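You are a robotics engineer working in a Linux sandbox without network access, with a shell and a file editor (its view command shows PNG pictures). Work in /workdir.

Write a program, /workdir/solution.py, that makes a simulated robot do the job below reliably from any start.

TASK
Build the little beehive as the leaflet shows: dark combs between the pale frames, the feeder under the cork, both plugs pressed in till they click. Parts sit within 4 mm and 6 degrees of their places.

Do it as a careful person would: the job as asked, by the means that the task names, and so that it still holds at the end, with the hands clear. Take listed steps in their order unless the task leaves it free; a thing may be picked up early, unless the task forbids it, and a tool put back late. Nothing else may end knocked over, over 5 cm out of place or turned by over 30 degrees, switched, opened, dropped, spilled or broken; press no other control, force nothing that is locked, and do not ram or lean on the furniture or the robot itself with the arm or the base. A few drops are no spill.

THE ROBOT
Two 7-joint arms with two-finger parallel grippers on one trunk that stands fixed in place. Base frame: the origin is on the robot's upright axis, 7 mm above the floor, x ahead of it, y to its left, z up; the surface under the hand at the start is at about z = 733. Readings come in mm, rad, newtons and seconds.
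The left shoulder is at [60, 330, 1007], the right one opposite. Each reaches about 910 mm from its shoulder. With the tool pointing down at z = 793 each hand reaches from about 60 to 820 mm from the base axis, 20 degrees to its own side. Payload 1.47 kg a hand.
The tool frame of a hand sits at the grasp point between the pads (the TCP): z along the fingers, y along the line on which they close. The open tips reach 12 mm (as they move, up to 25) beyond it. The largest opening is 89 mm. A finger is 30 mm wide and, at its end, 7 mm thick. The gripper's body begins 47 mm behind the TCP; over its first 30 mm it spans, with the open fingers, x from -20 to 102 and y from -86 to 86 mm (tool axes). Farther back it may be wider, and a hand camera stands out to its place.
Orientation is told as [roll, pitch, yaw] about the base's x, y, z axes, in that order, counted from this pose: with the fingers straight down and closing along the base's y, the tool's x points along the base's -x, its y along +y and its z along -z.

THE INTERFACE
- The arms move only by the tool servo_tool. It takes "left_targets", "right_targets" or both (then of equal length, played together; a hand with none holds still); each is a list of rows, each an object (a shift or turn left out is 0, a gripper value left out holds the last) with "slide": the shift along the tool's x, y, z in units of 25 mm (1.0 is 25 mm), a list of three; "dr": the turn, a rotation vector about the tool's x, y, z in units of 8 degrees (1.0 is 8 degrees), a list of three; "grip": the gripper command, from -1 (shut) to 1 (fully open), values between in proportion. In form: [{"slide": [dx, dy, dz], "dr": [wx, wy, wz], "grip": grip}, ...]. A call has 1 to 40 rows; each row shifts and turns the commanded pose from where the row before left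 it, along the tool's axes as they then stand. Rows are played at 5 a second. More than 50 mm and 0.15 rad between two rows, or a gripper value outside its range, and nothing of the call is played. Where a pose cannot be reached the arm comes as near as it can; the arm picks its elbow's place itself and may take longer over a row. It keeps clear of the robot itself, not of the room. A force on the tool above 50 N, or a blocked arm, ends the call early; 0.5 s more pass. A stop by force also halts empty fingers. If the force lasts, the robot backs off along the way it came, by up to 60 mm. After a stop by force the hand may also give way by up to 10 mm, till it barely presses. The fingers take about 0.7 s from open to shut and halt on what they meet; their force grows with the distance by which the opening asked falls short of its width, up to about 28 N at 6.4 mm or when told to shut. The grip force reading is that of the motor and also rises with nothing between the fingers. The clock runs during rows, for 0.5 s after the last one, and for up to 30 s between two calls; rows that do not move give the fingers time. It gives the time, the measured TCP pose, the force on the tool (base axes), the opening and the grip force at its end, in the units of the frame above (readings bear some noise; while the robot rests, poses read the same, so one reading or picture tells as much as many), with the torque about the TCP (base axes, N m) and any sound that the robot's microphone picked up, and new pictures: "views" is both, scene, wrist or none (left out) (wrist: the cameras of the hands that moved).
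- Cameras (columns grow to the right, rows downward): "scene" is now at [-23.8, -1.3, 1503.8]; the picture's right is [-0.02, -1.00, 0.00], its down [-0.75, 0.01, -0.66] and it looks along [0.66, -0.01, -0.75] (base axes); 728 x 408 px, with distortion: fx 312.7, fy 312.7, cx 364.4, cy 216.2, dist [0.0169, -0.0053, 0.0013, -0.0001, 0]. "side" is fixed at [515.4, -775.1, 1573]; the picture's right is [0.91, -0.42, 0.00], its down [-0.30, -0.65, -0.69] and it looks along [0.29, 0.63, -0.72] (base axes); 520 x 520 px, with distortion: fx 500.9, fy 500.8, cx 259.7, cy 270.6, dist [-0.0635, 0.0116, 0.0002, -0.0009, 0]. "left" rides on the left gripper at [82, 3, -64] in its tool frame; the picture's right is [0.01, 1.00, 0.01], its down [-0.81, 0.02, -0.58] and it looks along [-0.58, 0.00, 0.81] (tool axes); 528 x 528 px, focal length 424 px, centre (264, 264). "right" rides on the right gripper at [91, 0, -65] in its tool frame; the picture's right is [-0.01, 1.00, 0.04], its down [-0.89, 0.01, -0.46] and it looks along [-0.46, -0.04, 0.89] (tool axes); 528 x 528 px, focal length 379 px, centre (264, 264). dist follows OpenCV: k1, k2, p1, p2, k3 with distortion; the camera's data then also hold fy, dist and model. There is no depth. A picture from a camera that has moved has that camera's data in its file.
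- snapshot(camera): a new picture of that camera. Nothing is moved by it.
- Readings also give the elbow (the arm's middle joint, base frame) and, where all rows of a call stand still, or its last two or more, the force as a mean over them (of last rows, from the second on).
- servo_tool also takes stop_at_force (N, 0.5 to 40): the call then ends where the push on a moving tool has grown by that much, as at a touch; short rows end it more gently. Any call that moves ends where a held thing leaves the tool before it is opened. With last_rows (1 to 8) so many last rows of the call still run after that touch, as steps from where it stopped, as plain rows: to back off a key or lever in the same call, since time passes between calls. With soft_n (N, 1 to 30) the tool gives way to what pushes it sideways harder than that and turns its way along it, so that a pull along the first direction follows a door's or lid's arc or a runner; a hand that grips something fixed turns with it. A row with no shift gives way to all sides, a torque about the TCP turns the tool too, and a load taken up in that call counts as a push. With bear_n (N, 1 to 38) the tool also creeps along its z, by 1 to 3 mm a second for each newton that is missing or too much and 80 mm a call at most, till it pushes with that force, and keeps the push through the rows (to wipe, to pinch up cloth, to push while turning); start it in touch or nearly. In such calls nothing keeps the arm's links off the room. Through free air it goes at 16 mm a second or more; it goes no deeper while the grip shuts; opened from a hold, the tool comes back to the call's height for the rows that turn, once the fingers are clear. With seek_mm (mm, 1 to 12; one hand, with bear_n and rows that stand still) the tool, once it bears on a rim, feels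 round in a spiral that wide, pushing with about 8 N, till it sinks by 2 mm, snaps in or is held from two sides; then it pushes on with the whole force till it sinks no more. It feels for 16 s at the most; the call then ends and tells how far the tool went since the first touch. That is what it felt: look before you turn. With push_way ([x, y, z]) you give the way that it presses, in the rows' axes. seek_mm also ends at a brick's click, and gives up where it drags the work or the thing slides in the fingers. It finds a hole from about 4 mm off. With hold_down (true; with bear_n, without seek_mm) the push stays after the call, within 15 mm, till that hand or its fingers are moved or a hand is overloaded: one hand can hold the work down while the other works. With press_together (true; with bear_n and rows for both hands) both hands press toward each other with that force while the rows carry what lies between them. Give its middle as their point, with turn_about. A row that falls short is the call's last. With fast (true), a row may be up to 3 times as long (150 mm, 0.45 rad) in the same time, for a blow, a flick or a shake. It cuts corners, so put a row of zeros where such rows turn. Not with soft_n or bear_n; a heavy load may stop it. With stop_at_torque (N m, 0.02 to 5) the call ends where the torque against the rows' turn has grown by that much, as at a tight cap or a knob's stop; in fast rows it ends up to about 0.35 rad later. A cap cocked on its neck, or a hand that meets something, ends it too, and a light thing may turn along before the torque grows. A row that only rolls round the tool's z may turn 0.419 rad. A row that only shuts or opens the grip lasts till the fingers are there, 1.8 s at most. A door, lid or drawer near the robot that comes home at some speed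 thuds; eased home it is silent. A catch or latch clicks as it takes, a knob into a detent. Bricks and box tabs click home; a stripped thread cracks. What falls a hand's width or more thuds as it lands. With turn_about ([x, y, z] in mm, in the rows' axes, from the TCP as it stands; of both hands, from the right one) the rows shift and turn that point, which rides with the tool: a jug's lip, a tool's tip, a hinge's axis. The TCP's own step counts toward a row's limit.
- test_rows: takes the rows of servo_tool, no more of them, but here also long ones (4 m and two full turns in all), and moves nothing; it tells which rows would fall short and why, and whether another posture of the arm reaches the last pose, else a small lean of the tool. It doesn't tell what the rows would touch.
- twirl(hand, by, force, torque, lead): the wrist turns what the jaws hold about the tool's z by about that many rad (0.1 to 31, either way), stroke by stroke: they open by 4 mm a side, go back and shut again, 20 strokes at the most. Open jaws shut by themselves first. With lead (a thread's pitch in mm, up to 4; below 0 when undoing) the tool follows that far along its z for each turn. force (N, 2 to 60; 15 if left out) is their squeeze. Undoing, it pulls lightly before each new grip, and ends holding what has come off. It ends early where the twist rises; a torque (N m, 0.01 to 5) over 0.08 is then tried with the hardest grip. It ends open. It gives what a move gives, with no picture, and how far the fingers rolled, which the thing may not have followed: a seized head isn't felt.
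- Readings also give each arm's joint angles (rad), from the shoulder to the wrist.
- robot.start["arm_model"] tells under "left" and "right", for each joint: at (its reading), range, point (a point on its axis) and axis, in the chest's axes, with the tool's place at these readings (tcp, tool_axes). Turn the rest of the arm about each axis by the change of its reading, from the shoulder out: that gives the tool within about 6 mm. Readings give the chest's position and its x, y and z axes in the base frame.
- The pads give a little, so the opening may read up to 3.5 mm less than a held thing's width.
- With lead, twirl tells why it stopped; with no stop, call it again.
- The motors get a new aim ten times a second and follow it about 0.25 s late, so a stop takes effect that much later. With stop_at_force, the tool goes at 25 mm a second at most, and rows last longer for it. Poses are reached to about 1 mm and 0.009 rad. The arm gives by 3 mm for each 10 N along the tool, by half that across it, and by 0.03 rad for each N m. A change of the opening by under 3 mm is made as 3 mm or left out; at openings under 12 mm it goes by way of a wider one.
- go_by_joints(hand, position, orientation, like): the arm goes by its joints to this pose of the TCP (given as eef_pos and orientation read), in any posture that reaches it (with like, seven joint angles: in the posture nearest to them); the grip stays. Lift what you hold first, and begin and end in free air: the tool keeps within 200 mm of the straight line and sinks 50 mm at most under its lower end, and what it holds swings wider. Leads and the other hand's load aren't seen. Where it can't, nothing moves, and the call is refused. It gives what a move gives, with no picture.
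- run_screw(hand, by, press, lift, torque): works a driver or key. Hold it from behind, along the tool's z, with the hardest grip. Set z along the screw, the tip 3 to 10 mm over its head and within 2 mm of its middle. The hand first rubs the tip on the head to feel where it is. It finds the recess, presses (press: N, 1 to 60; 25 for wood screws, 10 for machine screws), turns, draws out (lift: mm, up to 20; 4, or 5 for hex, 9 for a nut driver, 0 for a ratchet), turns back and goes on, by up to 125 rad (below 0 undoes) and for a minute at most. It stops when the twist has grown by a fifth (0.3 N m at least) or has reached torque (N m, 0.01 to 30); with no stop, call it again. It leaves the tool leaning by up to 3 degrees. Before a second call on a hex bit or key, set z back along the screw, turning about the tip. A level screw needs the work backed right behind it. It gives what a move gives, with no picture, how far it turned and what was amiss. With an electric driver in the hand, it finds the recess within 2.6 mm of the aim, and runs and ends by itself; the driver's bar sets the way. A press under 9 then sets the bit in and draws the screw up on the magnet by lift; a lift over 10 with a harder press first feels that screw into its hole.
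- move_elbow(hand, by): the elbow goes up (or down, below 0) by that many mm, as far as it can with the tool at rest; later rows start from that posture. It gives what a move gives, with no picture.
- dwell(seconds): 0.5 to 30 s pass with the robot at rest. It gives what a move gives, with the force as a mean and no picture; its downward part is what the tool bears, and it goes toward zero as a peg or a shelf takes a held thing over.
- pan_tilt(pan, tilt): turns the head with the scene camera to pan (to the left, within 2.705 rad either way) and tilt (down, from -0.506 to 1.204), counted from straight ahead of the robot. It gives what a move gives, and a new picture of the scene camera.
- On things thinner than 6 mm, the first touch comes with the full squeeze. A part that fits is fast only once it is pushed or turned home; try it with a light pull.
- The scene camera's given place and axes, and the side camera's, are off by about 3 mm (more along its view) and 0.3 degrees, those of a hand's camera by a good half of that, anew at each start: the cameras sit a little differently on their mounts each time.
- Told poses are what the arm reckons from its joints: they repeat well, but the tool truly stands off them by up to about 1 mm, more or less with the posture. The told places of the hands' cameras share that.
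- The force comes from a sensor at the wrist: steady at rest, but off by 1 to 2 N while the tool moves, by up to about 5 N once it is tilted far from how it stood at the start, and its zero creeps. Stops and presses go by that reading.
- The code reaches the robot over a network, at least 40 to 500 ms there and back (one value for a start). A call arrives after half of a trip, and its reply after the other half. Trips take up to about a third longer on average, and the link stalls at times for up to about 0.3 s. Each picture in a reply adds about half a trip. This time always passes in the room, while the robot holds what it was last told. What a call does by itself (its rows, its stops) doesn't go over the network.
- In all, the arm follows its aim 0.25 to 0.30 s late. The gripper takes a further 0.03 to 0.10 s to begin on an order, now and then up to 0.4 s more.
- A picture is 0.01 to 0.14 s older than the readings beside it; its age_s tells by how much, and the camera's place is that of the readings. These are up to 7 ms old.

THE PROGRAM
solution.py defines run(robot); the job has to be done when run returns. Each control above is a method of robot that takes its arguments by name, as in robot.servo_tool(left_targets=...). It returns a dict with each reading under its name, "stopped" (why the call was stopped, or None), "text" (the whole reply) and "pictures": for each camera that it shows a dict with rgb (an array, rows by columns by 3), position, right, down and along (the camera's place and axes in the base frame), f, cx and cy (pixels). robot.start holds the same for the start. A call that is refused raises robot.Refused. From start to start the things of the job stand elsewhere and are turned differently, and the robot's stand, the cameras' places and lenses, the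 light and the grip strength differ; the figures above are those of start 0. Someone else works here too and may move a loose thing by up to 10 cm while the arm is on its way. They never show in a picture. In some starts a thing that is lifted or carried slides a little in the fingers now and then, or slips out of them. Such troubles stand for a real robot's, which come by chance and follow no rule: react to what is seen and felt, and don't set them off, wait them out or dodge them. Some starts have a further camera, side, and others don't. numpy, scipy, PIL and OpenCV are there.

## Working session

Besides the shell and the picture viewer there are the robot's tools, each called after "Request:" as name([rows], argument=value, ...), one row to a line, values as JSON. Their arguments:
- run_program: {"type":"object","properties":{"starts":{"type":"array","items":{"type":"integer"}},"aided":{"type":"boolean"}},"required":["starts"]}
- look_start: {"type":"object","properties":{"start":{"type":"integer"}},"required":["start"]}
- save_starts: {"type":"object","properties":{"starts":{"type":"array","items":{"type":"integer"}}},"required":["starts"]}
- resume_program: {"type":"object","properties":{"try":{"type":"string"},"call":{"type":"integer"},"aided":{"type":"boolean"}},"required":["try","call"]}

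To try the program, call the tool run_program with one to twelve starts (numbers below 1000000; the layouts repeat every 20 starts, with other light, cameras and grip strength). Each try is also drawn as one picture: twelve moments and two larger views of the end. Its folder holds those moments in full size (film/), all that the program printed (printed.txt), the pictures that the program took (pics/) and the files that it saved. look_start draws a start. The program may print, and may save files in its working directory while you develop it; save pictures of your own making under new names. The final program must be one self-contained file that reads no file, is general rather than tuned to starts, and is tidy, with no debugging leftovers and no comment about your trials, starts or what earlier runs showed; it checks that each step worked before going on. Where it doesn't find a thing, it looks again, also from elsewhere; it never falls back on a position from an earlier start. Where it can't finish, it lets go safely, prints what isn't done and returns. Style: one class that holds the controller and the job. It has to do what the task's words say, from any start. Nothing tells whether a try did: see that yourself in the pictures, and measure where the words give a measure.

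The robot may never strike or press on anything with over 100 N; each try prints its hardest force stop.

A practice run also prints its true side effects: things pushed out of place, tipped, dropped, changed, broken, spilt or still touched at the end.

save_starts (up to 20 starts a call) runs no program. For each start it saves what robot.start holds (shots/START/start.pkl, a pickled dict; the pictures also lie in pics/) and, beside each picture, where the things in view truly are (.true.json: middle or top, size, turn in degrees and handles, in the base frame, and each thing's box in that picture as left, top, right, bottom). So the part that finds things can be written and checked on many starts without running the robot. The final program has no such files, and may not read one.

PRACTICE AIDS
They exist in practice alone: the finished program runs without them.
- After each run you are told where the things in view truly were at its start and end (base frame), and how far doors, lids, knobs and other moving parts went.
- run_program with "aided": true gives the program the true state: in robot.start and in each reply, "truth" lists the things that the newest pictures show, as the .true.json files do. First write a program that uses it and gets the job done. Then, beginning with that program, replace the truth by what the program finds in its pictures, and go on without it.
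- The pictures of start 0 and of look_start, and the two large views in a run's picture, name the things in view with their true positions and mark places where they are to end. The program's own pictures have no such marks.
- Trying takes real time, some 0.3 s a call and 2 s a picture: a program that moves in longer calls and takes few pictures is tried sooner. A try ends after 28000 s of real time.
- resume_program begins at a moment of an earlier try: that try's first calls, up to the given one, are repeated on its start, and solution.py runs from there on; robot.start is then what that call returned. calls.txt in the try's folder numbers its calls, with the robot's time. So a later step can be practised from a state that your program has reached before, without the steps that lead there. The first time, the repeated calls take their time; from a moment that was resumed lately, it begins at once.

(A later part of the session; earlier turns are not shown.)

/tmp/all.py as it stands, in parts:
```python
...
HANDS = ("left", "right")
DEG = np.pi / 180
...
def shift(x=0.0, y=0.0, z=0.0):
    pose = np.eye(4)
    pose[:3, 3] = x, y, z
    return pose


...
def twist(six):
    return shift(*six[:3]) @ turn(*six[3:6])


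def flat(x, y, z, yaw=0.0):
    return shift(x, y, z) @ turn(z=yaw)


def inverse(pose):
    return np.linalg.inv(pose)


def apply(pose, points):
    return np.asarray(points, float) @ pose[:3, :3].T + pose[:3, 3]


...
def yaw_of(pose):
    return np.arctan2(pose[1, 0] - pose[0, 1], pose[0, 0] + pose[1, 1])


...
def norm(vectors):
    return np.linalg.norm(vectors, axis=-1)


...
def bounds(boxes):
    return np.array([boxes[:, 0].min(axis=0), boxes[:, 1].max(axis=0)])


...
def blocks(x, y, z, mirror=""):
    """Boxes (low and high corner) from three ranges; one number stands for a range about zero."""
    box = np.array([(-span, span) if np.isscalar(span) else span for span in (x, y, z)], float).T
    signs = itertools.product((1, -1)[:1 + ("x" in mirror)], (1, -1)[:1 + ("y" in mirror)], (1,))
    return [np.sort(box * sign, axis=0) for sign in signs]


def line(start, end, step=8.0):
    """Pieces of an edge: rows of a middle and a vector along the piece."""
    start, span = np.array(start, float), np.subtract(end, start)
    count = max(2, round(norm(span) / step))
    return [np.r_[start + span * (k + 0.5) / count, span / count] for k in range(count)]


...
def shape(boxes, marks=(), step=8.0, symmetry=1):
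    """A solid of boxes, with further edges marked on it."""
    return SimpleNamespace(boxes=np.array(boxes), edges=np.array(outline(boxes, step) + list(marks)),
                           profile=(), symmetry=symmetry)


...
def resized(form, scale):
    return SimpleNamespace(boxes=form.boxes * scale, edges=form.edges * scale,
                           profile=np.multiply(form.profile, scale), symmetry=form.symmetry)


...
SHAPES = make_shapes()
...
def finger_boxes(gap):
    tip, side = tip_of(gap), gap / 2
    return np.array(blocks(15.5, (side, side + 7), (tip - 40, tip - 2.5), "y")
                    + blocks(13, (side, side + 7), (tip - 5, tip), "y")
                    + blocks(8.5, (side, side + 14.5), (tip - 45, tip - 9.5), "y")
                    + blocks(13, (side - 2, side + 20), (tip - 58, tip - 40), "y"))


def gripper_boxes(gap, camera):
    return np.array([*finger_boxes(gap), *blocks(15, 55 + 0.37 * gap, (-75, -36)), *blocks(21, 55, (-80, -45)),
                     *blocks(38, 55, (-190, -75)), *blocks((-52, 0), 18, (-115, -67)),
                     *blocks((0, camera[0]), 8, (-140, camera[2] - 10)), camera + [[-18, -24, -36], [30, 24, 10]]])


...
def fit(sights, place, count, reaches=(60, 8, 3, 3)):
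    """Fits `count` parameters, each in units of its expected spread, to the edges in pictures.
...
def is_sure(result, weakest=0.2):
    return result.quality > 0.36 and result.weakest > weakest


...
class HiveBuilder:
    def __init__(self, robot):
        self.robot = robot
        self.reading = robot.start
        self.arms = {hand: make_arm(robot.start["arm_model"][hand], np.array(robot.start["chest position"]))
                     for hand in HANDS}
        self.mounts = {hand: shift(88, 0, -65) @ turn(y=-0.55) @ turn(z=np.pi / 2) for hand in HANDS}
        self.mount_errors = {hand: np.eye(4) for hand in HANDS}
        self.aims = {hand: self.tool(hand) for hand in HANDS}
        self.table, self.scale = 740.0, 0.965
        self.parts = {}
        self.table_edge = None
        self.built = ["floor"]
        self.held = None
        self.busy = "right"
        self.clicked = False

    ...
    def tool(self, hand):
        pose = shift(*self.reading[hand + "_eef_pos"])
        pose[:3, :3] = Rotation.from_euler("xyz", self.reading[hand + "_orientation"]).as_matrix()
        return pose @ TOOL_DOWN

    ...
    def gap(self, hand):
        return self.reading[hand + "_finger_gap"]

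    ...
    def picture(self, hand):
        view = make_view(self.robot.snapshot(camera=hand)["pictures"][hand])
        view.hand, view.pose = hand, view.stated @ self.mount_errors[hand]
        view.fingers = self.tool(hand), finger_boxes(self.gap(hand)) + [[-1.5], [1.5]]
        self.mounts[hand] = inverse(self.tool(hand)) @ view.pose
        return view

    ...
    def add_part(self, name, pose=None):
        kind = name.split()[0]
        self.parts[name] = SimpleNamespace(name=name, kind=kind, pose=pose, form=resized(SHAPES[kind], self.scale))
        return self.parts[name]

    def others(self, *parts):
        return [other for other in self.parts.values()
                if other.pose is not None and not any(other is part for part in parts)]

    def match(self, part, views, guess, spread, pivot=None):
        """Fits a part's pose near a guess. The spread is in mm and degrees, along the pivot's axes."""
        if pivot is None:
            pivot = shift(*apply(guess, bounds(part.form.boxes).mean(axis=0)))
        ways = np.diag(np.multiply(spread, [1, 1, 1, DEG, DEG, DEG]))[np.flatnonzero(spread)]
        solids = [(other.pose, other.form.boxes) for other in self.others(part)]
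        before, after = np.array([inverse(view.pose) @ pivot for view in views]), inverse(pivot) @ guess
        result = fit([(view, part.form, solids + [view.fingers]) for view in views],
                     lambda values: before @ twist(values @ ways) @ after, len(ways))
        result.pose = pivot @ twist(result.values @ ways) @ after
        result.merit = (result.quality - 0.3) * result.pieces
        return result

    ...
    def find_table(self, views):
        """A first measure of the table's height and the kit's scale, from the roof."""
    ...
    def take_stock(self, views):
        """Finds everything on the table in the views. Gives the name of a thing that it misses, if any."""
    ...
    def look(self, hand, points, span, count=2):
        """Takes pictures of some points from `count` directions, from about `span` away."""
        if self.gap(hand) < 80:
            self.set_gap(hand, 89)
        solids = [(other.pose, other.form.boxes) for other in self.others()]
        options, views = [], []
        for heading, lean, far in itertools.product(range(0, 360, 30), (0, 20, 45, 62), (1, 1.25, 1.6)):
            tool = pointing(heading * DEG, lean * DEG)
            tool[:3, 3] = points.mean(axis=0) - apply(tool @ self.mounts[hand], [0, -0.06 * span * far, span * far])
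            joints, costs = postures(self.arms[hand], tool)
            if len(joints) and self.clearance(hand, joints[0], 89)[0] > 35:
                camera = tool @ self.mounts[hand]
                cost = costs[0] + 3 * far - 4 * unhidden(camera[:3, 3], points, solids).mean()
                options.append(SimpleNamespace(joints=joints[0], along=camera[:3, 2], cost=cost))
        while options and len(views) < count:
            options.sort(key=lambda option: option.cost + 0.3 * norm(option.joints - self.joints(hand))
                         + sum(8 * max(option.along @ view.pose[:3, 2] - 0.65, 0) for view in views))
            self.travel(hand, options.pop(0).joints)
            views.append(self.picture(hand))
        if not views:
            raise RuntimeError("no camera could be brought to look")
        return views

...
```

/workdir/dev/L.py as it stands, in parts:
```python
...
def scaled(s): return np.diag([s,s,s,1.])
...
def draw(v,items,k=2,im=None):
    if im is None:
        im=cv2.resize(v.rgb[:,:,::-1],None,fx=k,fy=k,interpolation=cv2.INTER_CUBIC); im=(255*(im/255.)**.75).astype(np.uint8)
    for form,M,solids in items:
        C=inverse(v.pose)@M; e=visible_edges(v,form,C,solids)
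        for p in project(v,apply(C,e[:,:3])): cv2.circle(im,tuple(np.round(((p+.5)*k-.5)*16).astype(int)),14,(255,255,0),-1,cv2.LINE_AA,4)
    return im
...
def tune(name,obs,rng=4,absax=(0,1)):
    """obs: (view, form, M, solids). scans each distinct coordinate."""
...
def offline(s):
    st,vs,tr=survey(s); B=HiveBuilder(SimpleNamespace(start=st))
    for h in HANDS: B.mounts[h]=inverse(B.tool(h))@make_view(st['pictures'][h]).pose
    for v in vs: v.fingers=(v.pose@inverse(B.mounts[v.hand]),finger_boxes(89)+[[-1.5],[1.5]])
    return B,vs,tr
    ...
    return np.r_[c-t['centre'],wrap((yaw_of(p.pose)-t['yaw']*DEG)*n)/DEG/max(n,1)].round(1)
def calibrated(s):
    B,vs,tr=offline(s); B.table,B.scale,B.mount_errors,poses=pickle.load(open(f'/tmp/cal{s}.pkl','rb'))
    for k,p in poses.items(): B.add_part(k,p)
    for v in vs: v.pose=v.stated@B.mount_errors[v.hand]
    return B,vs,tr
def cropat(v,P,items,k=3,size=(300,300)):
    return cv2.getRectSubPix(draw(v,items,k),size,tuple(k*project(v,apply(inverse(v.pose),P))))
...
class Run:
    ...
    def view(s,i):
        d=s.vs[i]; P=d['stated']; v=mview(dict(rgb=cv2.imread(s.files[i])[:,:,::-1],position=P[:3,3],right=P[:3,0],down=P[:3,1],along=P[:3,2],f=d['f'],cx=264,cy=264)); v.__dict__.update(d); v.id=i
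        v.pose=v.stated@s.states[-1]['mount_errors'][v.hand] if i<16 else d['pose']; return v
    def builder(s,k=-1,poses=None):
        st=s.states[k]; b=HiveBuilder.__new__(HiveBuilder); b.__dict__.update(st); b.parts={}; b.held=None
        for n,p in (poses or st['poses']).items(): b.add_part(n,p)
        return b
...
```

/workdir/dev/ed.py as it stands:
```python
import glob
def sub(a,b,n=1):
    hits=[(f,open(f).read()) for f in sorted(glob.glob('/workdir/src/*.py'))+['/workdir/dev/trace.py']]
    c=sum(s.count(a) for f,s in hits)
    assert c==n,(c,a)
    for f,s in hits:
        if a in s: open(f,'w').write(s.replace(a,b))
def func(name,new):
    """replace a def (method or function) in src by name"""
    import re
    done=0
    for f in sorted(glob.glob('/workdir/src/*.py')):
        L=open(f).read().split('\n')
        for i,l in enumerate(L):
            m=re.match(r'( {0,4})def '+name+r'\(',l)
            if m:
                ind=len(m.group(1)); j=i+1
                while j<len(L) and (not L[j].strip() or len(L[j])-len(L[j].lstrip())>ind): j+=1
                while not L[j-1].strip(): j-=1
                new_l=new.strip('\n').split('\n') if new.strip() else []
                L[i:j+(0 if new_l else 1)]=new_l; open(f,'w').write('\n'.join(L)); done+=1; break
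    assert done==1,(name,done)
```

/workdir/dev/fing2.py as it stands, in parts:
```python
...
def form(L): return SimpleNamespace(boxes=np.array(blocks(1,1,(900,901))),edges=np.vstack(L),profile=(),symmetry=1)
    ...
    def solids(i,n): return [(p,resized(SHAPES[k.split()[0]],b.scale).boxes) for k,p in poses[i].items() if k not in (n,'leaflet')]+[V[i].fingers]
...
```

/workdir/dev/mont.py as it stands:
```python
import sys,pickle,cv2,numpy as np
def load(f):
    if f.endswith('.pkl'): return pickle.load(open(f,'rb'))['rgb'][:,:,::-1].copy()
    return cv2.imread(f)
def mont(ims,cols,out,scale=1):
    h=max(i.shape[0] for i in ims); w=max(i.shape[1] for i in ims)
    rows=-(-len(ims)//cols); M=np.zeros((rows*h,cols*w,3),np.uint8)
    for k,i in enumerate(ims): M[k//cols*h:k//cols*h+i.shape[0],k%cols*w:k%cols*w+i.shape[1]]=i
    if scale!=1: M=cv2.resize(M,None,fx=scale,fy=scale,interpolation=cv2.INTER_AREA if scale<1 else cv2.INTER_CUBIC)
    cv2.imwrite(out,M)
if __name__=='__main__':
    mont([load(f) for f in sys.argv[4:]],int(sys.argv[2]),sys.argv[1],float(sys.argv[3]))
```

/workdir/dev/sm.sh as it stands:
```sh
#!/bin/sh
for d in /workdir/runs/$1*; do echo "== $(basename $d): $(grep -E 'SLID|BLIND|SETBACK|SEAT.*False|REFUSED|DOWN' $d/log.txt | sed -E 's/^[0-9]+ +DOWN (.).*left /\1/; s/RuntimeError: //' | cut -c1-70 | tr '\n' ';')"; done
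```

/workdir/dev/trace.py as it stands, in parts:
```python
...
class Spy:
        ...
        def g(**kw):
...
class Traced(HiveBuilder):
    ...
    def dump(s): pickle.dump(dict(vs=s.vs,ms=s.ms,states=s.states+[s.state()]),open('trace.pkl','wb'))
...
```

```bash
cd /workdir/dev && cat > e1.py <<'E'
from ed import *
sub('''def gripper_boxes(gap, camera):''','''def finger_marks():
    """The outline of the wide open fingers as the hand's camera sees it, in the tool's axes."""
    ends = (((-10.5, 44.4, 10.6), (11.5, 44.4, 10.6)), ((-14.5, 44.4, -19), (-14.5, 44.4, 7.5)),
            ((15.75, 51.35, 2), (15.75, 51.35, 9)), ((15.75, 47, 9.7), (15.75, 50.4, 9.7)),
            ((9.05, 57.4, -24), (9.05, 57.4, -2.5)))
    marks = [piece for pair in ends for side in (-1, 1) for piece in line(*np.multiply(pair, [1, side, 1]), 3)]
    return shape(blocks(1, 1, (-101, -100)), marks)


def gripper_boxes(gap, camera):''')
func('calibrate','''
    def calibrate_on_fingers(self, views):
        """Corrects where each camera sits on its hand by where it sees the fingers."""
        for hand in HANDS:
            own = [view for view in views if view.hand == hand]
            result = fit([(view, finger_marks(), []) for view in own],
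                         lambda values: [inverse(view.stated @ shift(*3 * values)) @ view.tool for view in own], 3)
            self.mount_errors[hand] = shift(*3 * result.values * is_sure(result))
            for view in own:
                view.pose = view.stated @ self.mount_errors[hand]

    def calibrate(self, views):
        """Fits the cameras' mounts, the table's height and the kit's scale together with the parts' places."""
        parts = self.others()

        def state(values):
            errors = {hand: self.mount_errors[hand] @ twist(six * [3, 3, 4, 0.004, 0.004, 0.004])
                      for hand, six in zip(HANDS, values[2:14].reshape(2, 6))}
            table = self.table + 5 * values[0]
            poses = [flat(*part.pose[:2, 3] + 3 * change[:2], table, yaw_of(part.pose) + change[2] * DEG)
                     for part, change in zip(parts, values[14:].reshape(-1, 3))]
            return table, self.scale + 0.01 * values[1], errors, poses

        def place(values):
            _, scale, errors, poses = state(values)
            cameras = np.array([inverse(view.stated @ errors[view.hand]) for view in views])
            return np.vstack([cameras @ np.array([view.tool for view in views])]
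                             + [cameras @ pose @ np.diag([scale, scale, scale, 1]) for pose in poses])

        sights = [(view, finger_marks(), []) for view in views]
        sights += [(view, SHAPES[part.kind], self.solids(part) + [view.fingers]) for part in parts for view in views]
        result = fit(sights, place, 14 + 3 * len(parts), (9, 6, 4, 3, 3))
        self.table, self.scale, self.mount_errors, poses = state(result.values)
        for part, pose in zip(parts, poses):
            self.add_part(part.name, pose)
        for view in views:
            view.pose = view.stated @ self.mount_errors[view.hand]
''')
sub('''    def match(self, part, views, guess, spread, pivot=None):''','''    def solids(self, *skip):
        return [(other.pose, other.form.boxes) for other in self.others(*skip)]

    def match(self, part, views, guess, spread, pivot=None):''')
sub('''        solids = [(other.pose, other.form.boxes) for other in self.others(part)]
        before''','''        solids = self.solids(part)
        before''')
sub('''        solids = [(other.pose, other.form.boxes) for other in self.others()]
        options''','''        solids = self.solids()
        options''')
sub('''        view.hand, view.pose = hand, view.stated @ self.mount_errors[hand]
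        view.fingers = self.tool(hand), finger_boxes(self.gap(hand)) + [[-1.5], [1.5]]
        self.mounts[hand] = inverse(self.tool(hand)) @ view.pose''','''        view.hand, view.tool, view.pose = hand, self.tool(hand), view.stated @ self.mount_errors[hand]
        view.fingers = view.tool, finger_boxes(self.gap(hand)) + [[-1.5], [1.5]]
        self.mounts[hand] = inverse(view.tool) @ view.pose''')
sub('''        self.parts = {}
        self.find_table(views)''','''        self.parts = {}
        self.calibrate_on_fingers(views)
        self.find_table(views)''')
E
python3 e1.py; sed -i "s/v.__dict__.update(d); v.id=i/v.__dict__.update(d); v.id=i; v.tool=v.fingers[0]/; s/finger_boxes(89)+\[\[-1.5\],\[1.5\]\])$/finger_boxes(89)+[[-1.5],[1.5]]); v.tool=v.fingers[0]/" L.py
cat > cal2.py <<'E'
from L import *
allv=[];cal={}
for s in (0,2,5,6,8,9,11,13,14):
    R=Run(f'016_start{s}'); b=R.builder(0); old=(b.table,b.scale); vs=[R.view(i) for i in range(16)]; b.mount_errors=dict(b.mount_errors)
    miss=b.take_stock(vs); cal[s]=(b.table,b.scale,b.mount_errors); out=[]
    for m in R.ms:
        if len(m['views'])==2 and m['spread'][2]==0 and m['name'].split()[0] in ('body','pale','dark','crown','roof','floor'):
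            row=[]
            for new in (0,1):
                c=R.builder(poses=m['poses']); g=m['pose']
                if new: c.scale=b.scale; g=shift(z=b.table+(g[2,3]-old[0])*b.scale/old[1]-g[2,3])@g
                p=c.add_part(m['name']); V=[R.view(i) for i in m['views']]
                if new:
                    for v in V: v.pose=v.stated@b.mount_errors[v.hand]
                rs=[c.match(p,[v],g,(2,2,0,0,0,.5)) for v in V]; j=c.match(p,V,g,(2,2,0,0,0,.5))
                row+=[norm(rs[0].pose[:2,3]-rs[1].pose[:2,3]),j.quality,(rs[0].quality+rs[1].quality)/2]
            out.append(row)
    allv+=out; print(s,miss,'%.1f %.4f'%(b.table-old[0],b.scale-old[1]),np.median(out,0),np.max(out,0)[[0,3]],np.min(out,0)[[1,4]],flush=True)
print(np.percentile(allv,[10,50,90],axis=0)); pickle.dump(cal,open('/workdir/dev/cal016.pkl','wb'))
E
time python3 cal2.py
```

```text
0 None 0.4 -0.0009 [0.83 0.62 0.68 0.52 0.63 0.67] [3.03 2.2 ] [0.42 0.48]
2 None -0.2 0.0002 [0.64 0.6  0.69 0.46 0.67 0.69] [1.64 2.75] [0.49 0.45]
5 None -0.1 -0.0002 [0.73 0.54 0.62 0.63 0.57 0.61] [5.41 5.34] [0.43 0.4 ]
6 None 0.2 -0.0001 [0.66 0.64 0.66 0.55 0.64 0.69] [2.31 2.21] [0.52 0.52]
8 None -0.0 0.0003 [0.48 0.62 0.65 0.47 0.63 0.65] [3.09 4.31] [0.08 0.08]
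9 None -0.3 0.0011 [1.94 0.47 0.55 0.74 0.54 0.56] [6.43 6.95] [0.06 0.06]
11 None -0.2 0.0003 [0.5  0.62 0.64 0.48 0.65 0.66] [4.2  3.77] [0.11 0.11]
13 None 0.0 0.0000 [0.44 0.65 0.68 0.51 0.66 0.67] [1.53 1.37] [0. 0.]
14 None 0.4 -0.0006 [0.88 0.64 0.7  0.46 0.68 0.7 ] [2.04 1.7 ] [0.51 0.57]
[[0.22 0.48 0.55 0.19 0.52 0.54]
 [0.69 0.62 0.66 0.52 0.63 0.67]
 [1.98 0.72 0.75 1.47 0.74 0.76]]
real	2m56.575s
user	2m55.890s
sys	0m0.272s
```

```bash
cd /workdir && for s in 0 2 5 6 8 9 11 13 14; do echo "$s: $(grep -E 'DOWN' runs/016_start$s/log.txt | sed -E 's/^[0-9]+ +DOWN (.).*left /\1/' | head -32| tr '\n' ' ')"; done; f() { sed -E 's/ +/ /g; s/ F .* g / g /; s/ w [0-9.]+ n/ n/' | cut -c1-130; }; awk '/TAKE slide/{f=1} /SEAT slide/{exit} f' runs/016_start6/log.txt | f | tail -32
```

```text
0: b-0.8 s1.3 s2.0 p7.6 d5.1 d3.2 d17.7 d4.5 p15.1 p1.1 f13.5 f13.1 f13.5 f2.1 c7.2 c6.1 c7.1 c7.1 c6.9 c7.2 c6.5 c6.7 c7.1 c7.3 c6.8 c7.0 c6.0 c7.4 c6.9 c7.6 c7.7 c6.9 
2: b-2.0 s-0.7 p6.4 d16.5 d17.1 d16.1 d16.5 d16.4 d16.6 d4.5 d5.2 d16.4 d16.1 d4.3 p5.0 f1.8 c0.2 p9.9 c2.9 c7.3 c8.6 
5: b0.6 s30.7 s30.7 s29.8 s30.6 s2.7 p7.2 d7.3 d10.1 d5.3 p15.9 p4.3 f-0.4 c6.7 c6.6 c6.6 c6.3 c7.5 c6.2 c6.4 c6.6 c6.4 c6.5 c6.4 c5.8 c6.0 c5.7 c6.0 c6.0 c5.7 c4.2 c6.6 
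6: b0.2 s26.4 s26.3 s-1.9 p18.2 p6.9 d5.4 d4.0 d17.7 d4.6 p2.7 f1.8 c1.5 c1.0 p4.4 c7.2 r-0.5 
8: b-0.0 s30.6 s25.2 s-1.5 p-0.9 d17.0 d16.9 d0.9 d14.5 d1.1 d4.9 p5.3 f1.4 c-0.1 p4.0 c7.1 
9: b-0.9 s-0.1 p6.6 
11: b1.0 s25.8 s26.4 s-0.6 p7.1 d17.1 d4.6 d4.6 d16.2 d17.1 d16.7 d4.8 p5.9 f1.3 c0.2 p8.7 c7.4 
13: b-1.4 s0.5 p3.7 d3.4 d4.5 d17.0 d4.1 p4.4 f2.5 c1.5 p3.8 c7.2 r-0.0 
14: b2.7 s-0.9 p13.5 p-1.4 d16.6 d16.7 d16.7 d4.1 d16.4 d16.9 d16.3 d4.2 d16.0 d16.1 d16.3 d3.9 p14.0 p14.4 p2.4 f12.9 f12.8 f-0.3 
107 . sl [-21.2 0.1 26.3] stop6 at [507 39.5 854.1] g 59.2 off [0 0.3 -0.8 0.3]
108 m63 slide held v37+0 q 0.73 n 62 d [0.1 0.7 0 0.2 -0.1 -0.1] err 0.3 -0.4 -0.5 tilt 0.3/1
108 m64 slide held v37+0 q 0.73 n 62 d [0 -0.6 0 0.3 0.1 0.2] err 0.3 -0.4 -0.5 tilt 0.3/1
108 m65 body v37+0 q 0.63 n 85 d [0 -0.1 0 0 0 0.1] err 1.7 -0.4 0.2 tilt 0.2/0
109 . sl [-3 0.6 5.9] at [503.2 39.2 849.2] g 59.2 off [0.2 -0.4 -0.4 0.2]
110 . sl [6.1 0 34.8] stop5 at [503.7 39.3 843.6] g 59.2 TOUCH off [0.7 -0.3 29.4 0.1]
110 DOWN slide left 26.4
111 . sl [-2.4 -0.1 -9.7] at [502.7 39.5 853.2] g 59.2 off [-0.3 -0.1 -0.4 0.1]
112 m66 slide held v38+0 q 0.73 n 62 d [0 0.1 0 -0.1 0.1 0] err -0.5 -0.5 -1.1 tilt 0.8/2
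112 m67 slide held v38+0 q 0.73 n 62 d [0 -0.1 0 -0.2 -0.1 -0.1] err -0.5 -0.5 -1.1 tilt 0.8/2
112 m68 body v38+0 q 0.62 n 86 d [0.2 0.3 0 0 0 0] err 1.9 -0.1 0.2 tilt 0.2/0
113 . sl [0.8 -0.2 3.9] at [502.9 39.9 849.5] g 59.2 off [-0.3 0.1 -0.1 0.2]
114 . sl [6.1 0 34.9] stop5 at [503.2 39.6 843.5] g 59.2 TOUCH off [0 -0.2 29.3 0.2]
114 DOWN slide left 26.3
115 . sl [-1.8 -0.2 -9.9] at [502.4 40.4 853.3] g 59.2 off [-0.8 0.6 -0.3 0.4]
116 m69 slide held v39+0 q 0.58 n 62 d [1.2 -0.3 0 0 0.3 0.1] err 1.2 -0.7 -0.9 tilt 1.3/2
116 m70 slide held v39+0 q 0.72 n 63 d [0.8 -0.1 0.4 -0.3 -0.5 -0.1] err 0.7 -0.5 -1.4 tilt 1.5/2
116 m71 slide held v39+0 q 0.74 n 63 d [-0.3 0 0.1 0.2 0.4 -0.1] err 0.5 -0.5 -1.4 tilt 1.2/2
116 m72 body v39+0 q 0.58 n 86 d [0 -0.3 0 0 0 0] err 1.9 -0.4 0.2 tilt 0.2/0
117 . sl [-0.6 0.3 3.6] at [501.5 40 849.8] g 59.2 off [-0.4 0.3 -0.3 0.4]
118 . sl [6 0.1 34.9] stop5 at [502.4 40.4 815.8] g 59.2 off [0.5 0.7 1.1 0.5]
118 DOWN slide left -1.9
119 . sl [0 0 0] at [502.3 40.3 815.9] g 71.2 off [0.4 0.6 1.2 0.4]
120 . sl [-2.5 0 -14.8] at [502.8 40.1 828.7] g 71.2 off [0.9 0.4 -1 0.4]
121 . sl [-1.7 0 -44.9] at [508.4 38.8 873.6] g 71.2 off [0.7 0.5 -0.6 0.4]
122 . sl [0 0 0] at [508.5 38.8 873.6] g 88.8 off [0.8 0.5 -0.6 0.4]
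123 . gl at [508.7 39.8 943.4] g 88.8 off [0.1 0.5 0.5 0.1]
124 . gl at [458.1 14.7 945.3] g 88.8 off [0.1 0.2 -0.1 0.3]
126 . gl at [494.5 35.7 950.7] g 88.8 off [0.2 0.1 -0.1 0.2]
127 m73 body v40+1 q 0.61 n 658 d [0.2 0.2 0 0 0 -0.2] err 1.1 -0.2 0.2 tilt 0.2/0
127 m74 slide v40+1 q 0.56 n 77 d [-1.5 0.3 0 -0.1 0.1 -0.1] err 0.2 -1.0 0.9 tilt 0.2/0
127 m75 slide v40+1 q 0.69 n 125 d [-1.3 -1.2 3 -0.6 0.6 0.3] err 0.4 -2.6 3.9 tilt 0.7/0
```

```bash
cd /workdir/dev && cat > tune2.py <<'E'
from L import *
cal=pickle.load(open('cal016.pkl','rb')); runs={s:Run(f'016_start{s}') for s in cal}
for kind in sys.argv[1:]:
    obs=[]; zs=[]
    for s,R in runs.items():
        t0,s0=R.states[0]['table'],R.states[0]['scale']; T,S,E=cal[s]; k=0
        for m in R.ms:
            if m['name'].split()[0]==kind and m['pivot'] is None and m['spread'][2]<=.5 and m['q']>.5 and len(m['views'])<=2 and m['n']>40 and k<12:
                if kind=='body' and len(m['views'])<2: continue
                k+=1
                c=R.builder(poses=m['poses']); g=m['pose']; c.scale=S; g=shift(z=T+(g[2,3]-t0)*S/s0-g[2,3])@g
                p=c.add_part(m['name']); V=[R.view(i) for i in m['views']]
                for v in V: v.pose=v.stated@E[v.hand]; del v.rgb
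                for v in V:
                    r=c.match(p,[v],g,(.7,.7,0,0,0,.2)); 
                    if r.quality>.5: obs.append((v,SHAPES[kind],r.pose@scaled(S),c.solids(p)+[v.fingers]))
    tune(kind+f' {len(obs)}',obs,2.5,absax=(0,) if kind in('body',) else (0,1))
E
time python3 tune2.py pale dark feeder slide crown roof plug cork body
```

```text
pale 84 x 8.0->8.0 (0.41); x 9.5->9.4 (0.74); y 53.9->53.9 (0.31); y 59.1->59.2 (0.33); y 72.2->72.2 (0.59); z 0.0->0.3 (0.47); z 6.0->6.0 (0.62); z 90.0->90.0 (0.70); z 99.0->98.9 (0.78)
dark 126 x 8.0->8.0 (0.47); x 9.5->9.5 (0.71); y 53.9->53.7 (0.31); y 59.0->60.8 (0.57); y 59.1->59.2 (0.35); y 72.2->72.2 (0.54); z 0.0->2.5 (0.60); z 6.0->6.1 (0.73); z 90.0->89.9 (0.62); z 99.0->99.0 (0.73)
feeder 44 x 9.5->9.5 (0.72); x 13.0->12.9 (0.56); y 59.0->59.0 (0.43); y 72.2->72.0 (0.59); z 0.0->0.2 (0.76); z 88.0->87.5 (0.64); z 90.0->88.3 (0.74); z 99.0->99.0 (0.74)
slide 41 x 29.75->29.7 (0.49); y 3.0->2.9 (0.67); z 0.0->-0.4 (0.70); z 56.8->56.8 (0.82)
crown 95 x 6.7->6.9 (0.16); x 38.7->38.7 (0.67); x 50.2->50.3 (0.65); x 74.3->74.4 (0.32); x 98.5->98.9 (0.36); x 110.8->110.9 (0.71); y 6.7->6.9 (0.16); y 12.1->12.2 (0.34); y 49.1->49.2 (0.53); y 72.4->72.4 (0.81); z 0.0->0.0 (0.79); z 5.1->5.1 (0.62); z 18.9->19.0 (0.69)
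roof 27 x 42.3->43.5 (0.38); x 127.0->126.1 (0.59); x 128.0->128.0 (0.82); y 8.5->8.5 (0.61); y 88.2->88.3 (0.75); y 89.3->89.3 (0.80); z 0.0->0.0 (0.83); z 40.0->42.5 (0.80); z 44.5->44.5 (0.87); z 65.4->65.6 (0.69)
plug 16 r 6.4->6.5 (0.11); r 9.7->9.5 (0.24); r 10.9->10.9 (0.26); z 1.5->1.4 (0.11); z 12.3->12.6 (0.24); z 23.0->22.8 (0.29); z 24.6->24.4 (0.24)
cork 24 r 10.8->11.5 (0.39); r 11.9->14.4 (0.23); r 15.4->15.4 (0.35); r 17.0->16.9 (0.39); z 1.5->2.4 (0.23); z 7.1->6.9 (0.46); z 16.3->16.4 (0.43); z 18.5->18.3 (0.35)
body 161 x 6.0->5.5 (0.41); x 20.0->19.7 (0.27); x 24.5->24.8 (0.32); x 28.3->29.2 (0.42); x 30.7->30.6 (0.45); x 36.7->36.6 (0.48); x 40.3->40.1 (0.42); x 62.6->63.9 (0.43); x 74.6->74.8 (0.43); x 96.9->98.6 (0.42); x 105.8->105.8 (0.77); x 111.7->111.8 (0.83); x 117.8->117.8 (0.68); y -89.6->-89.6 (0.49); y -86.9->-86.8 (0.37); y -86.7->-86.9 (0.48); y -79.4->-79.4 (0.70); y -73.1->-73.1 (0.79); y -67.1->-67.1 (0.57); y 67.1->67.1 (0.58); y 73.1->73.1 (0.82); y 79.4->79.4 (0.73); z 0.0->-0.2 (0.76); z 9.0->8.4 (0.77); z 26.7->26.3 (0.71); z 29.5->29.2 (0.55); z 102.0->101.8 (0.68); z 112.0->112.1 (0.60); z 112.2->112.1 (0.78); z 118.2->118.1 (0.80)
real	0m25.457s
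user	0m23.949s
sys	0m0.948s
```

```bash
cd /workdir/dev && cat > z1.py <<'E'
from L import *
ims=[]
def pick(s,name,held,k=0):
    R=Run(f'016_start{s}'); ms=[m for m in R.ms if m['name']==name and (m['pivot'] is not None)==held and len(m['views'])<=2]; return R,ms[k]
for s,name,held,k,z,size in ((14,'feeder',False,1,1.3,680),(13,'feeder',True,0,1.3,680),(11,'roof',False,0,3.5,680),(8,'roof',False,1,2,680),(6,'roof',False,1,2,680),(13,'cork',False,1,3,680)):
    R,m=pick(s,name,held,k); v=R.view(m['views'][0]); f=resized(SHAPES[name],R.states[0]['scale'])
    ims.append(cropat(v,apply(m['pose'],[0,0,bounds(f.boxes)[1,2]]) ,[(f,m['pose'],[])],z,(size,480)) if name!='feeder' else draw(v,[(f,m['pose'],[])],z)[:480,:size])
mont(ims,3,'/workdir/v/a.png')
E
python3 z1.py
```

```text
(no output)
```

View /workdir/v/a.png

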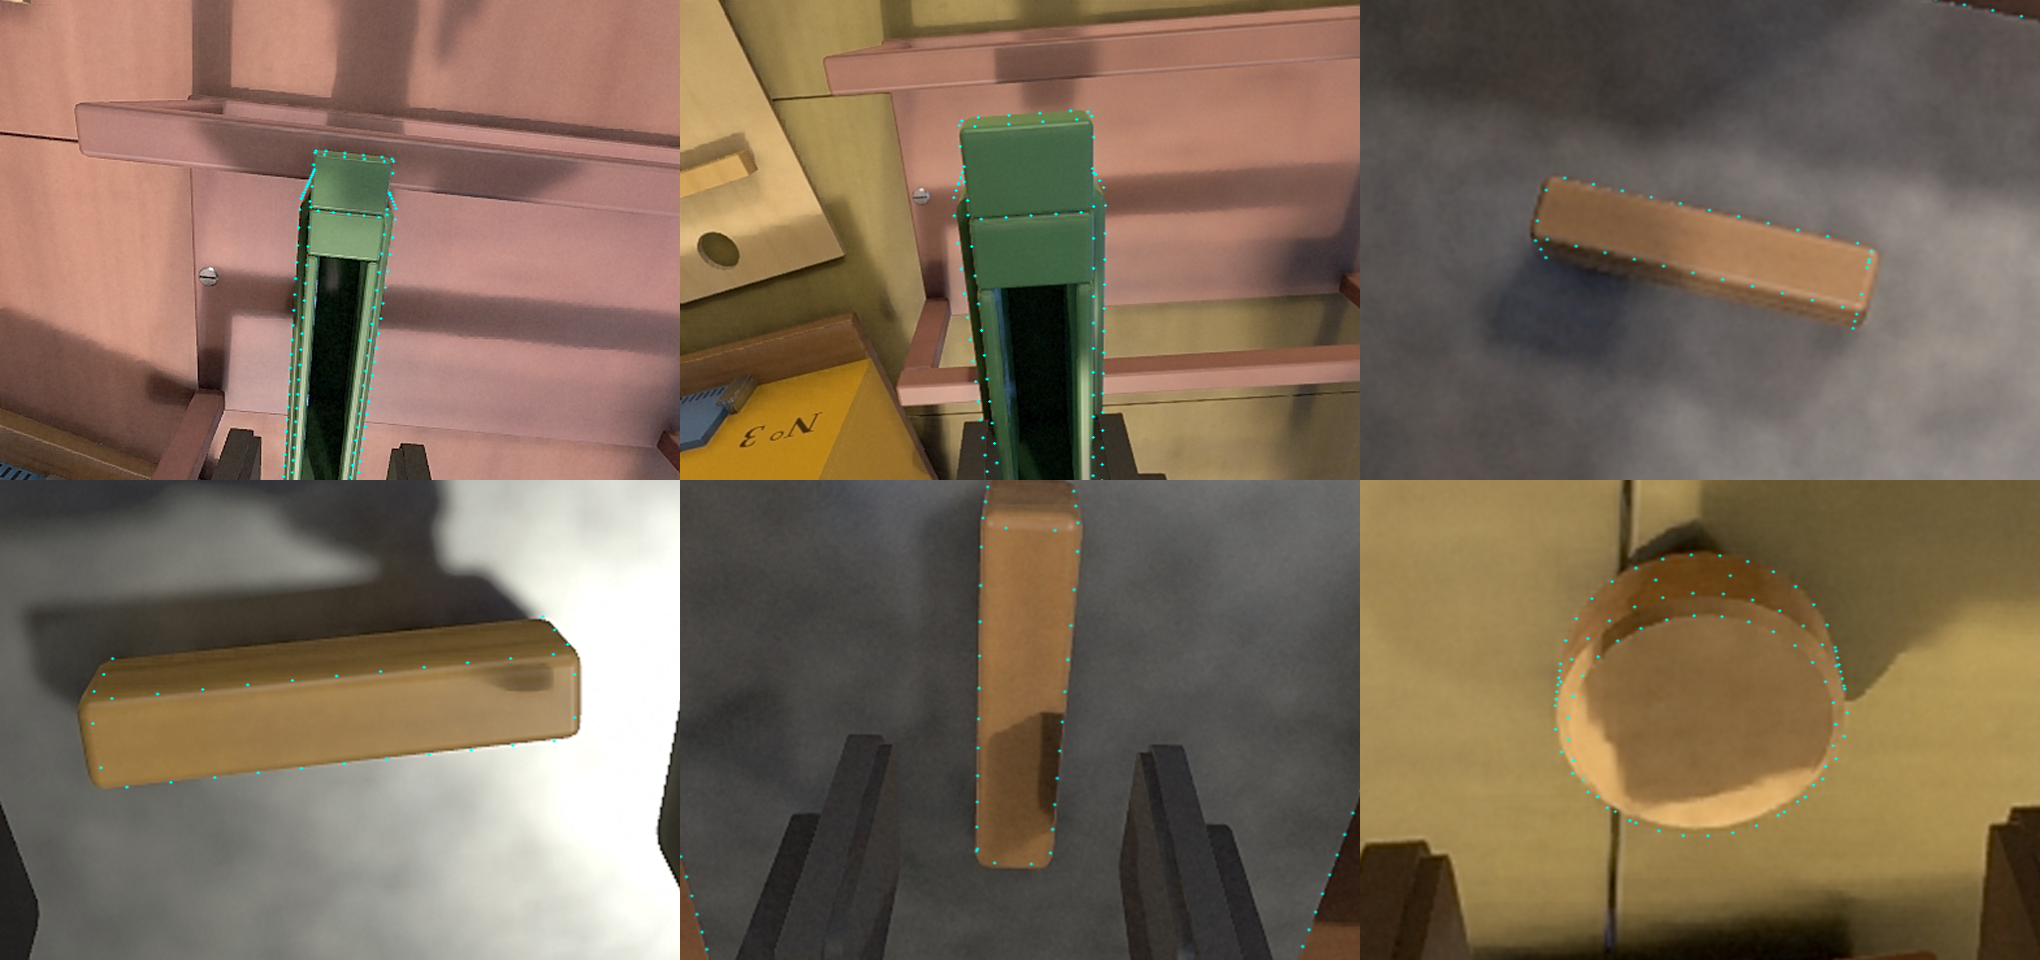

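```bash
cd /workdir && f() { sed -E 's/ +/ /g; s/ off \[[^]]*\]//; s/ w [0-9.]+ n/ n/' | cut -c1-210; }; awk '/TAKE cork/{n++} n==2' runs/016_start2/log.txt | f | grep -v -E " g[lr] at" | tail -22; for s in 2 6 8 11 13; do grep -B2 -E "bear" runs/016_start$s/log.txt | grep -v TOUCH | f | cut -c1-260; done
```

```text
442 m222 cork held v131+0 q 0.34 n 60 d [0.4 -0.2 0 -0.2 -0.6 0] err 1.9 -0.7 2.1 tilt 1.0/2 UNSURE
442 m223 cork held v131+0 q 0.54 n 54 d [-1.7 0 2.6 0.7 -2.1 0] err -0.3 0.5 -0.5 tilt 1.9/2
442 m224 cork held v131+0 q 0.54 n 54 d [0 0 0 0.1 0 0] err -0.3 0.5 -0.5 tilt 1.9/2
442 m225 crown v131+0 q 0.63 n 99 d [-0.1 -0.2 0 0 0 0] err -0.3 0.3 -0.6 tilt 0.4/0
442 SLID cork [-1.7 0 2.6 0.8 -2.1 0]
443 . sl [0.7 0.2 26.6] at [529.8 -23.5 922.8] F [-0.4 0.1 0.3] g 30.0
444 m226 cork held v132+0 q 0.45 n 54 d [0 0.6 0 0.1 -0.4 0] err -0.5 0.1 -0.1 tilt 0.2/0
444 m227 cork held v132+0 q 0.45 n 54 d [-0.5 -0.6 0.2 0.6 0.5 0] err -0.6 0.2 -0.3 tilt 0.5/0
444 m228 crown v132+0 q 0.66 n 81 d [-0.1 0.3 0 0 0 0.1] err -0.5 0.6 -0.6 tilt 0.4/0
445 . sl [-0.3 0 12] at [529.7 -23.4 910.7] F [-0.2 -0.2 0.3] g 30.0
446 . sl [-0.2 -0.1 4.7] stop5 at [529.9 -23.4 909.3] F [-0.2 -0.1 0.4] g 30.0 TOUCH
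446 DOWN cork left 7.3
447 . sl [0 0 0] bear36 seek3 at [530.4 -22.1 908] F [-7.1 -0.8 11.7] g 30.0 {'the left tool went since the first touch': [0.4, 1.6, -1.0]}
448 . sl [0 0 0] at [530.3 -22.2 908] F [-0.3 -0.1 0.3] g 44.8
449 . sl [0.6 0.5 -15] at [533.3 -18 915.4] F [-0.4 0 0.1] g 44.8
450 . sl [0.4 0.3 -45] at [532.6 -16.8 959.9] F [-0.3 0.1 0] g 44.8
451 . sl [0 0 0] at [532.8 -17 960.4] F [-0.3 0.1 0.1] g 88.8
455 m229 crown v133+1 q 0.58 n 247 d [0 0.3 0 0 0 0.2] err -0.4 -0.2 -0.6 tilt 0.4/0
455 m230 cork v133+1 q 0.30 n 180 d [-2.6 1.4 0 -0.1 0 0] err -3.9 1.0 -6.9 tilt 0.6/1 UNSURE
455 m231 cork v133+1 q 0.59 n 179 d [0.6 -0.2 7.6 -0.6 0.7 0] err -0.6 -0.7 0.7 tilt 1.3/1
455 SEAT cork False [0.6 -0.1 7.6 -0.8 0.3 0]
459 m232 cork v135+1 q 0.58 n 182 d [0.2 0 0 -0.5 -0.3 0] err -0.4 -0.7 0.7 tilt 1.6/1
390 DOWN plug left 9.9
391 . sl [0 0 0] bear36 seek3 at [456.7 15.7 901.4] F [-0.7 0.2 1.4] g 20.4 it sank and bears again, or is held from two sides {'the left tool went since the first touch': [-3.0, -0.7, -11.4], 'heard': 'snap'}
--
446 DOWN cork left 7.3
447 . sl [0 0 0] bear36 seek3 at [530.4 -22.1 908] F [-7.1 -0.8 11.7] g 30.0 {'the left tool went since the first touch': [0.4, 1.6, -1.0]}
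--
477 DOWN cork left 8.6
478 . sr [0 0 0] bear36 seek3 at [529.1 -29.8 906.5] F [0.7 -0.3 9.4] g 30.4 {'the right tool went since the first touch': [-1.0, -7.1, -0.7]}
400 . sl [0.2 -0.2 10.2] stop5 at [404.8 61.2 907.1] F [-0.3 0.4 -1] g 21.6
400 DOWN plug left 4.4
401 . sl [0 0 0] bear36 seek3 at [401.8 62.2 902.7] F [-0.2 0.7 -0.8] g 21.6 it sank and bears again, or is held from two sides {'the left tool went since the first touch': [-3.2, 1.3, -2.0], 'heard': 'snap'}
--
430 DOWN cork left 7.2
431 . sl [0 0 0] bear36 seek3 at [424 149.5 902.4] F [-1 0.3 0] g 33.2 it sank and bears again, or is held from two sides {'the left tool went since the first touch': [3.0, 4.8, -6.6], 'heard': 'snap'}
378 . sl [0.4 -0.2 9.8] stop5 at [517 -4.9 906] F [-0.1 -1.2 -0.5] g 20.7
378 DOWN plug left 4.0
379 . sl [0 0 0] bear36 seek3 at [511.9 -1.9 901.7] F [0.8 -1.4 -0.7] g 20.7 it sank and bears again, or is held from two sides {'the left tool went since the first touch': [-5.5, 2.8, -1.4], 'heard': 'snap'}
--
411 . sl [0.1 0 4.8] stop5 at [587.5 -43.1 908.7] F [-1.1 -0.1 3.3] g 31.3
411 DOWN cork left 7.1
412 . sl [0 0 0] bear36 seek3 at [591.2 -43.5 902.5] F [-2.2 0.2 1.6] g 31.3 it sank and bears again, or is held from two sides {'the left tool went since the first touch': [3.7, -0.3, -5.5], 'heard': 'snap'}
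402 DOWN plug left 8.7
403 . sl [0 0 0] bear36 seek3 at [473.8 -13.7 908.9] F [3.2 -0.4 6] g 21.2 {'the left tool went since the first touch': [-2.0, 0.7, 0.0]}
--
434 DOWN cork left 7.4
435 . sl [0 0 0] bear36 seek3 at [528.9 53.5 905.9] F [-0.4 -0.2 0.4] g 32.0 it sank and bears again, or is held from two sides {'the left tool went since the first touch': [3.8, -0.7, -5.6], 'heard': 'snap'}
360 . sl [0.3 -0.3 10.3] stop5 at [453.9 -18.7 905.5] F [0 0.3 0.1] g 21.6
360 DOWN plug left 3.8
361 . sl [0 0 0] bear36 seek3 at [453 -19.1 901.8] F [-2.8 -0.7 8.9] g 21.6 {'the left tool went since the first touch': [-0.6, -0.1, 0.0]}
--
393 . sr [0.2 -0.1 5.1] stop5 at [444.3 67.8 908] F [-0.5 -0.7 5.1] g 32.4
393 DOWN cork left 7.2
394 . sr [0 0 0] bear36 seek3 at [444.4 66.9 901.3] F [0.2 0.3 0.8] g 32.4 it sank and bears again, or is held from two sides {'the right tool went since the first touch': [0.2, -1.1, -6.3], 'heard': 'snap'}
```

```bash
cd /workdir
cat > solution.py <<'E'
import numpy as np
def run(robot):
    st=robot.start
    h=min(('left','right'),key=lambda h:st[h+'_finger_gap'])
    print([k for k in st if 'left' not in k and 'right' not in k])
    p0=np.array(st[h+'_eef_pos'])
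    from scipy.spatial.transform import Rotation
    R=Rotation.from_euler('xyz',st[h+'_orientation']).as_matrix()@np.diag([-1,1,-1.])
    aim=[p0]
    def go(p,n,**k):
        d=R.T@(p-aim[0])/25/n
        r=robot.servo_tool(**{h+'_targets':[dict(slide=d.tolist())]*n},**k)
        aim[0]=np.array(r[h+'_eef_pos']) if r['stopped'] or 'bear_n' in k else p
        return r
    for ax in (0,1):
        for o in (-4,-3,-2,-1,0,1,2,3,4):
            p=p0+np.eye(3)[ax]*o
            go(p+[0,0,3],3); r=go(p-[0,0,16],13,stop_at_force=7)
            print(ax,o,(np.array(r[h+'_eef_pos'])-p0).round(1),r[h+'_ft_force'],r.get('heard') or '')
            if r.get('heard'): return
            go(np.array(r[h+'_eef_pos'])*[1,1,0]+[0,0,p0[2]+1],3)
    go(p0+[0,0,2],2)
    for f in (8,15,25,38):
        r=go(aim[0],10,bear_n=f); print(f,(np.array(r[h+'_eef_pos'])-p0).round(1),r[h+'_ft_force'],r.get('heard'),r['stopped'],r['time'])
E
```

```text
(no output)
```

Request:
resume_program(try="016_start13", call=392)

```text
start 13: the program ran to its end; ended at 696 s after 59 calls; force stops 0; side effects: hive body is still touched; hive cover is still touched; picture: runs/017_start13/film.png
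truly, at the start (base frame, mm): hive floor middle [481.0, -39.0, 748.0], turned 95.0 degrees; yellow hive body middle [811.0, -411.0, 792.0], turned -76.0 degrees; pale wax frame middle [605.0, -430.0, 798.0], turned -97.0 degrees; dark comb frame middle [631.0, -204.0, 798.0], turned -97.0 degrees; dark comb frame middle [610.0, -385.0, 798.0], turned -97.0 degrees; dark comb frame middle [615.0, -339.0, 798.0], turned -97.0 degrees; pale wax frame middle [621.0, -294.0, 798.0], turned -97.0 degrees; green feeder middle [626.0, -249.0, 798.0], turned -97.0 degrees; crown board middle [709.0, -46.0, 743.0], turned -174.0 degrees; blue entrance slide middle [611.0, 222.0, 762.0], turned -97.0 degrees; zinc hive roof middle [815.0, 368.0, 767.0], turned 180.0 degrees; cork bung middle [517.0, 160.0, 742.0], turned 24.0 degrees; red cell plug middle [624.0, 156.0, 745.0], turned -14.0 degrees
truly, at the end (base frame, mm): hive floor middle [467.0, -16.0, 748.0], turned 95.0 degrees; yellow hive body middle [457.0, -16.0, 814.0], turned 95.0 degrees; pale wax frame middle [447.0, 35.0, 817.0], turned 94.0 degrees; dark comb frame middle [455.0, -69.0, 817.0], turned -85.0 degrees; dark comb frame middle [452.0, -35.0, 817.0], turned -85.0 degrees; dark comb frame middle [450.0, 1.0, 817.0], turned 95.0 degrees; pale wax frame middle [459.0, -103.0, 817.0], turned -85.0 degrees; green feeder middle [445.0, 69.0, 817.0], turned 95.0 degrees; crown board middle [451.0, -17.0, 878.0], turned 95.0 degrees; blue entrance slide middle [534.0, -11.0, 784.0], turned -85.0 degrees; zinc hive roof middle [815.0, 368.0, 767.0], turned 180.0 degrees; cork bung middle [444.0, 69.0, 877.0], turned -31.0 degrees; red cell plug middle [451.0, -17.0, 874.0], turned -159.0 degrees
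['stopped', 'text', 'time', 'chest position', 'chest axes', 'head pan, tilt', 'pictures', 'arm_model']
0 -4 [-2.9  0.9 -2.4] [0.2, -1.1, 2.0] 
0 -3 [-3.   0.1 -2.1] [-0.6, -1.1, 1.7] 
0 -2 [-1.6  0.2 -2.1] [1.2, -0.4, 0.9] 
0 -1 [-0.7 -0.5 -2.2] [-0.2, -1.5, 2.1] 
0 0 [ 0.   0.5 -2.2] [0.8, -1.2, 2.2] 
0 1 [ 1.6 -0.2 -2. ] [0.8, -0.7, 1.1] 
0 2 [ 1.9  0.8 -2.3] [0.9, -1.1, 0.9] 
0 3 [ 3.1 -0.6 -2.1] [0.1, -1.2, 2.0] 
0 4 [ 3.9  0.1 -2.5] [0.5, -1.0, 1.2] 
1 -4 [ 0.2 -3.9 -2.2] [1.1, -0.3, 1.6] 
1 -3 [ 0.6 -2.8 -2.2] [-0.2, -1.5, 2.1] 
1 -2 [ 0.7 -1.6 -2.1] [0.1, -1.5, 2.1] 
1 -1 [ 0.1 -1.1 -2.2] [0.7, -0.6, 1.5] 
1 0 [-0.5  0.5 -2.2] [0.8, -0.6, 0.7] 
1 1 [ 0.9  0.7 -2.1] [0.0, -0.9, 1.7] 
1 2 [ 0.1  2.8 -2.2] [0.2, -0.7, 1.4] 
1 3 [ 0.4  2.5 -2.2] [0.8, -1.3, 1.3] 
1 4 [ 0.4  4.7 -2.3] [0.4, -1.0, 1.6] 
8 [-0.4  0.4 -3.1] [-2.6, -1.2, 8.1] None None 688.6
15 [-2.1  2.7 -4.7] [-5.6, -1.3, 15.2] None None 691.2
25 [-2.3  3.1 -5.2] [-10.2, -4.4, 25.9] None None 693.8
38 [-1.5  3.5 -5.6] [-15.8, -9.0, 39.6] None None 696.4
```

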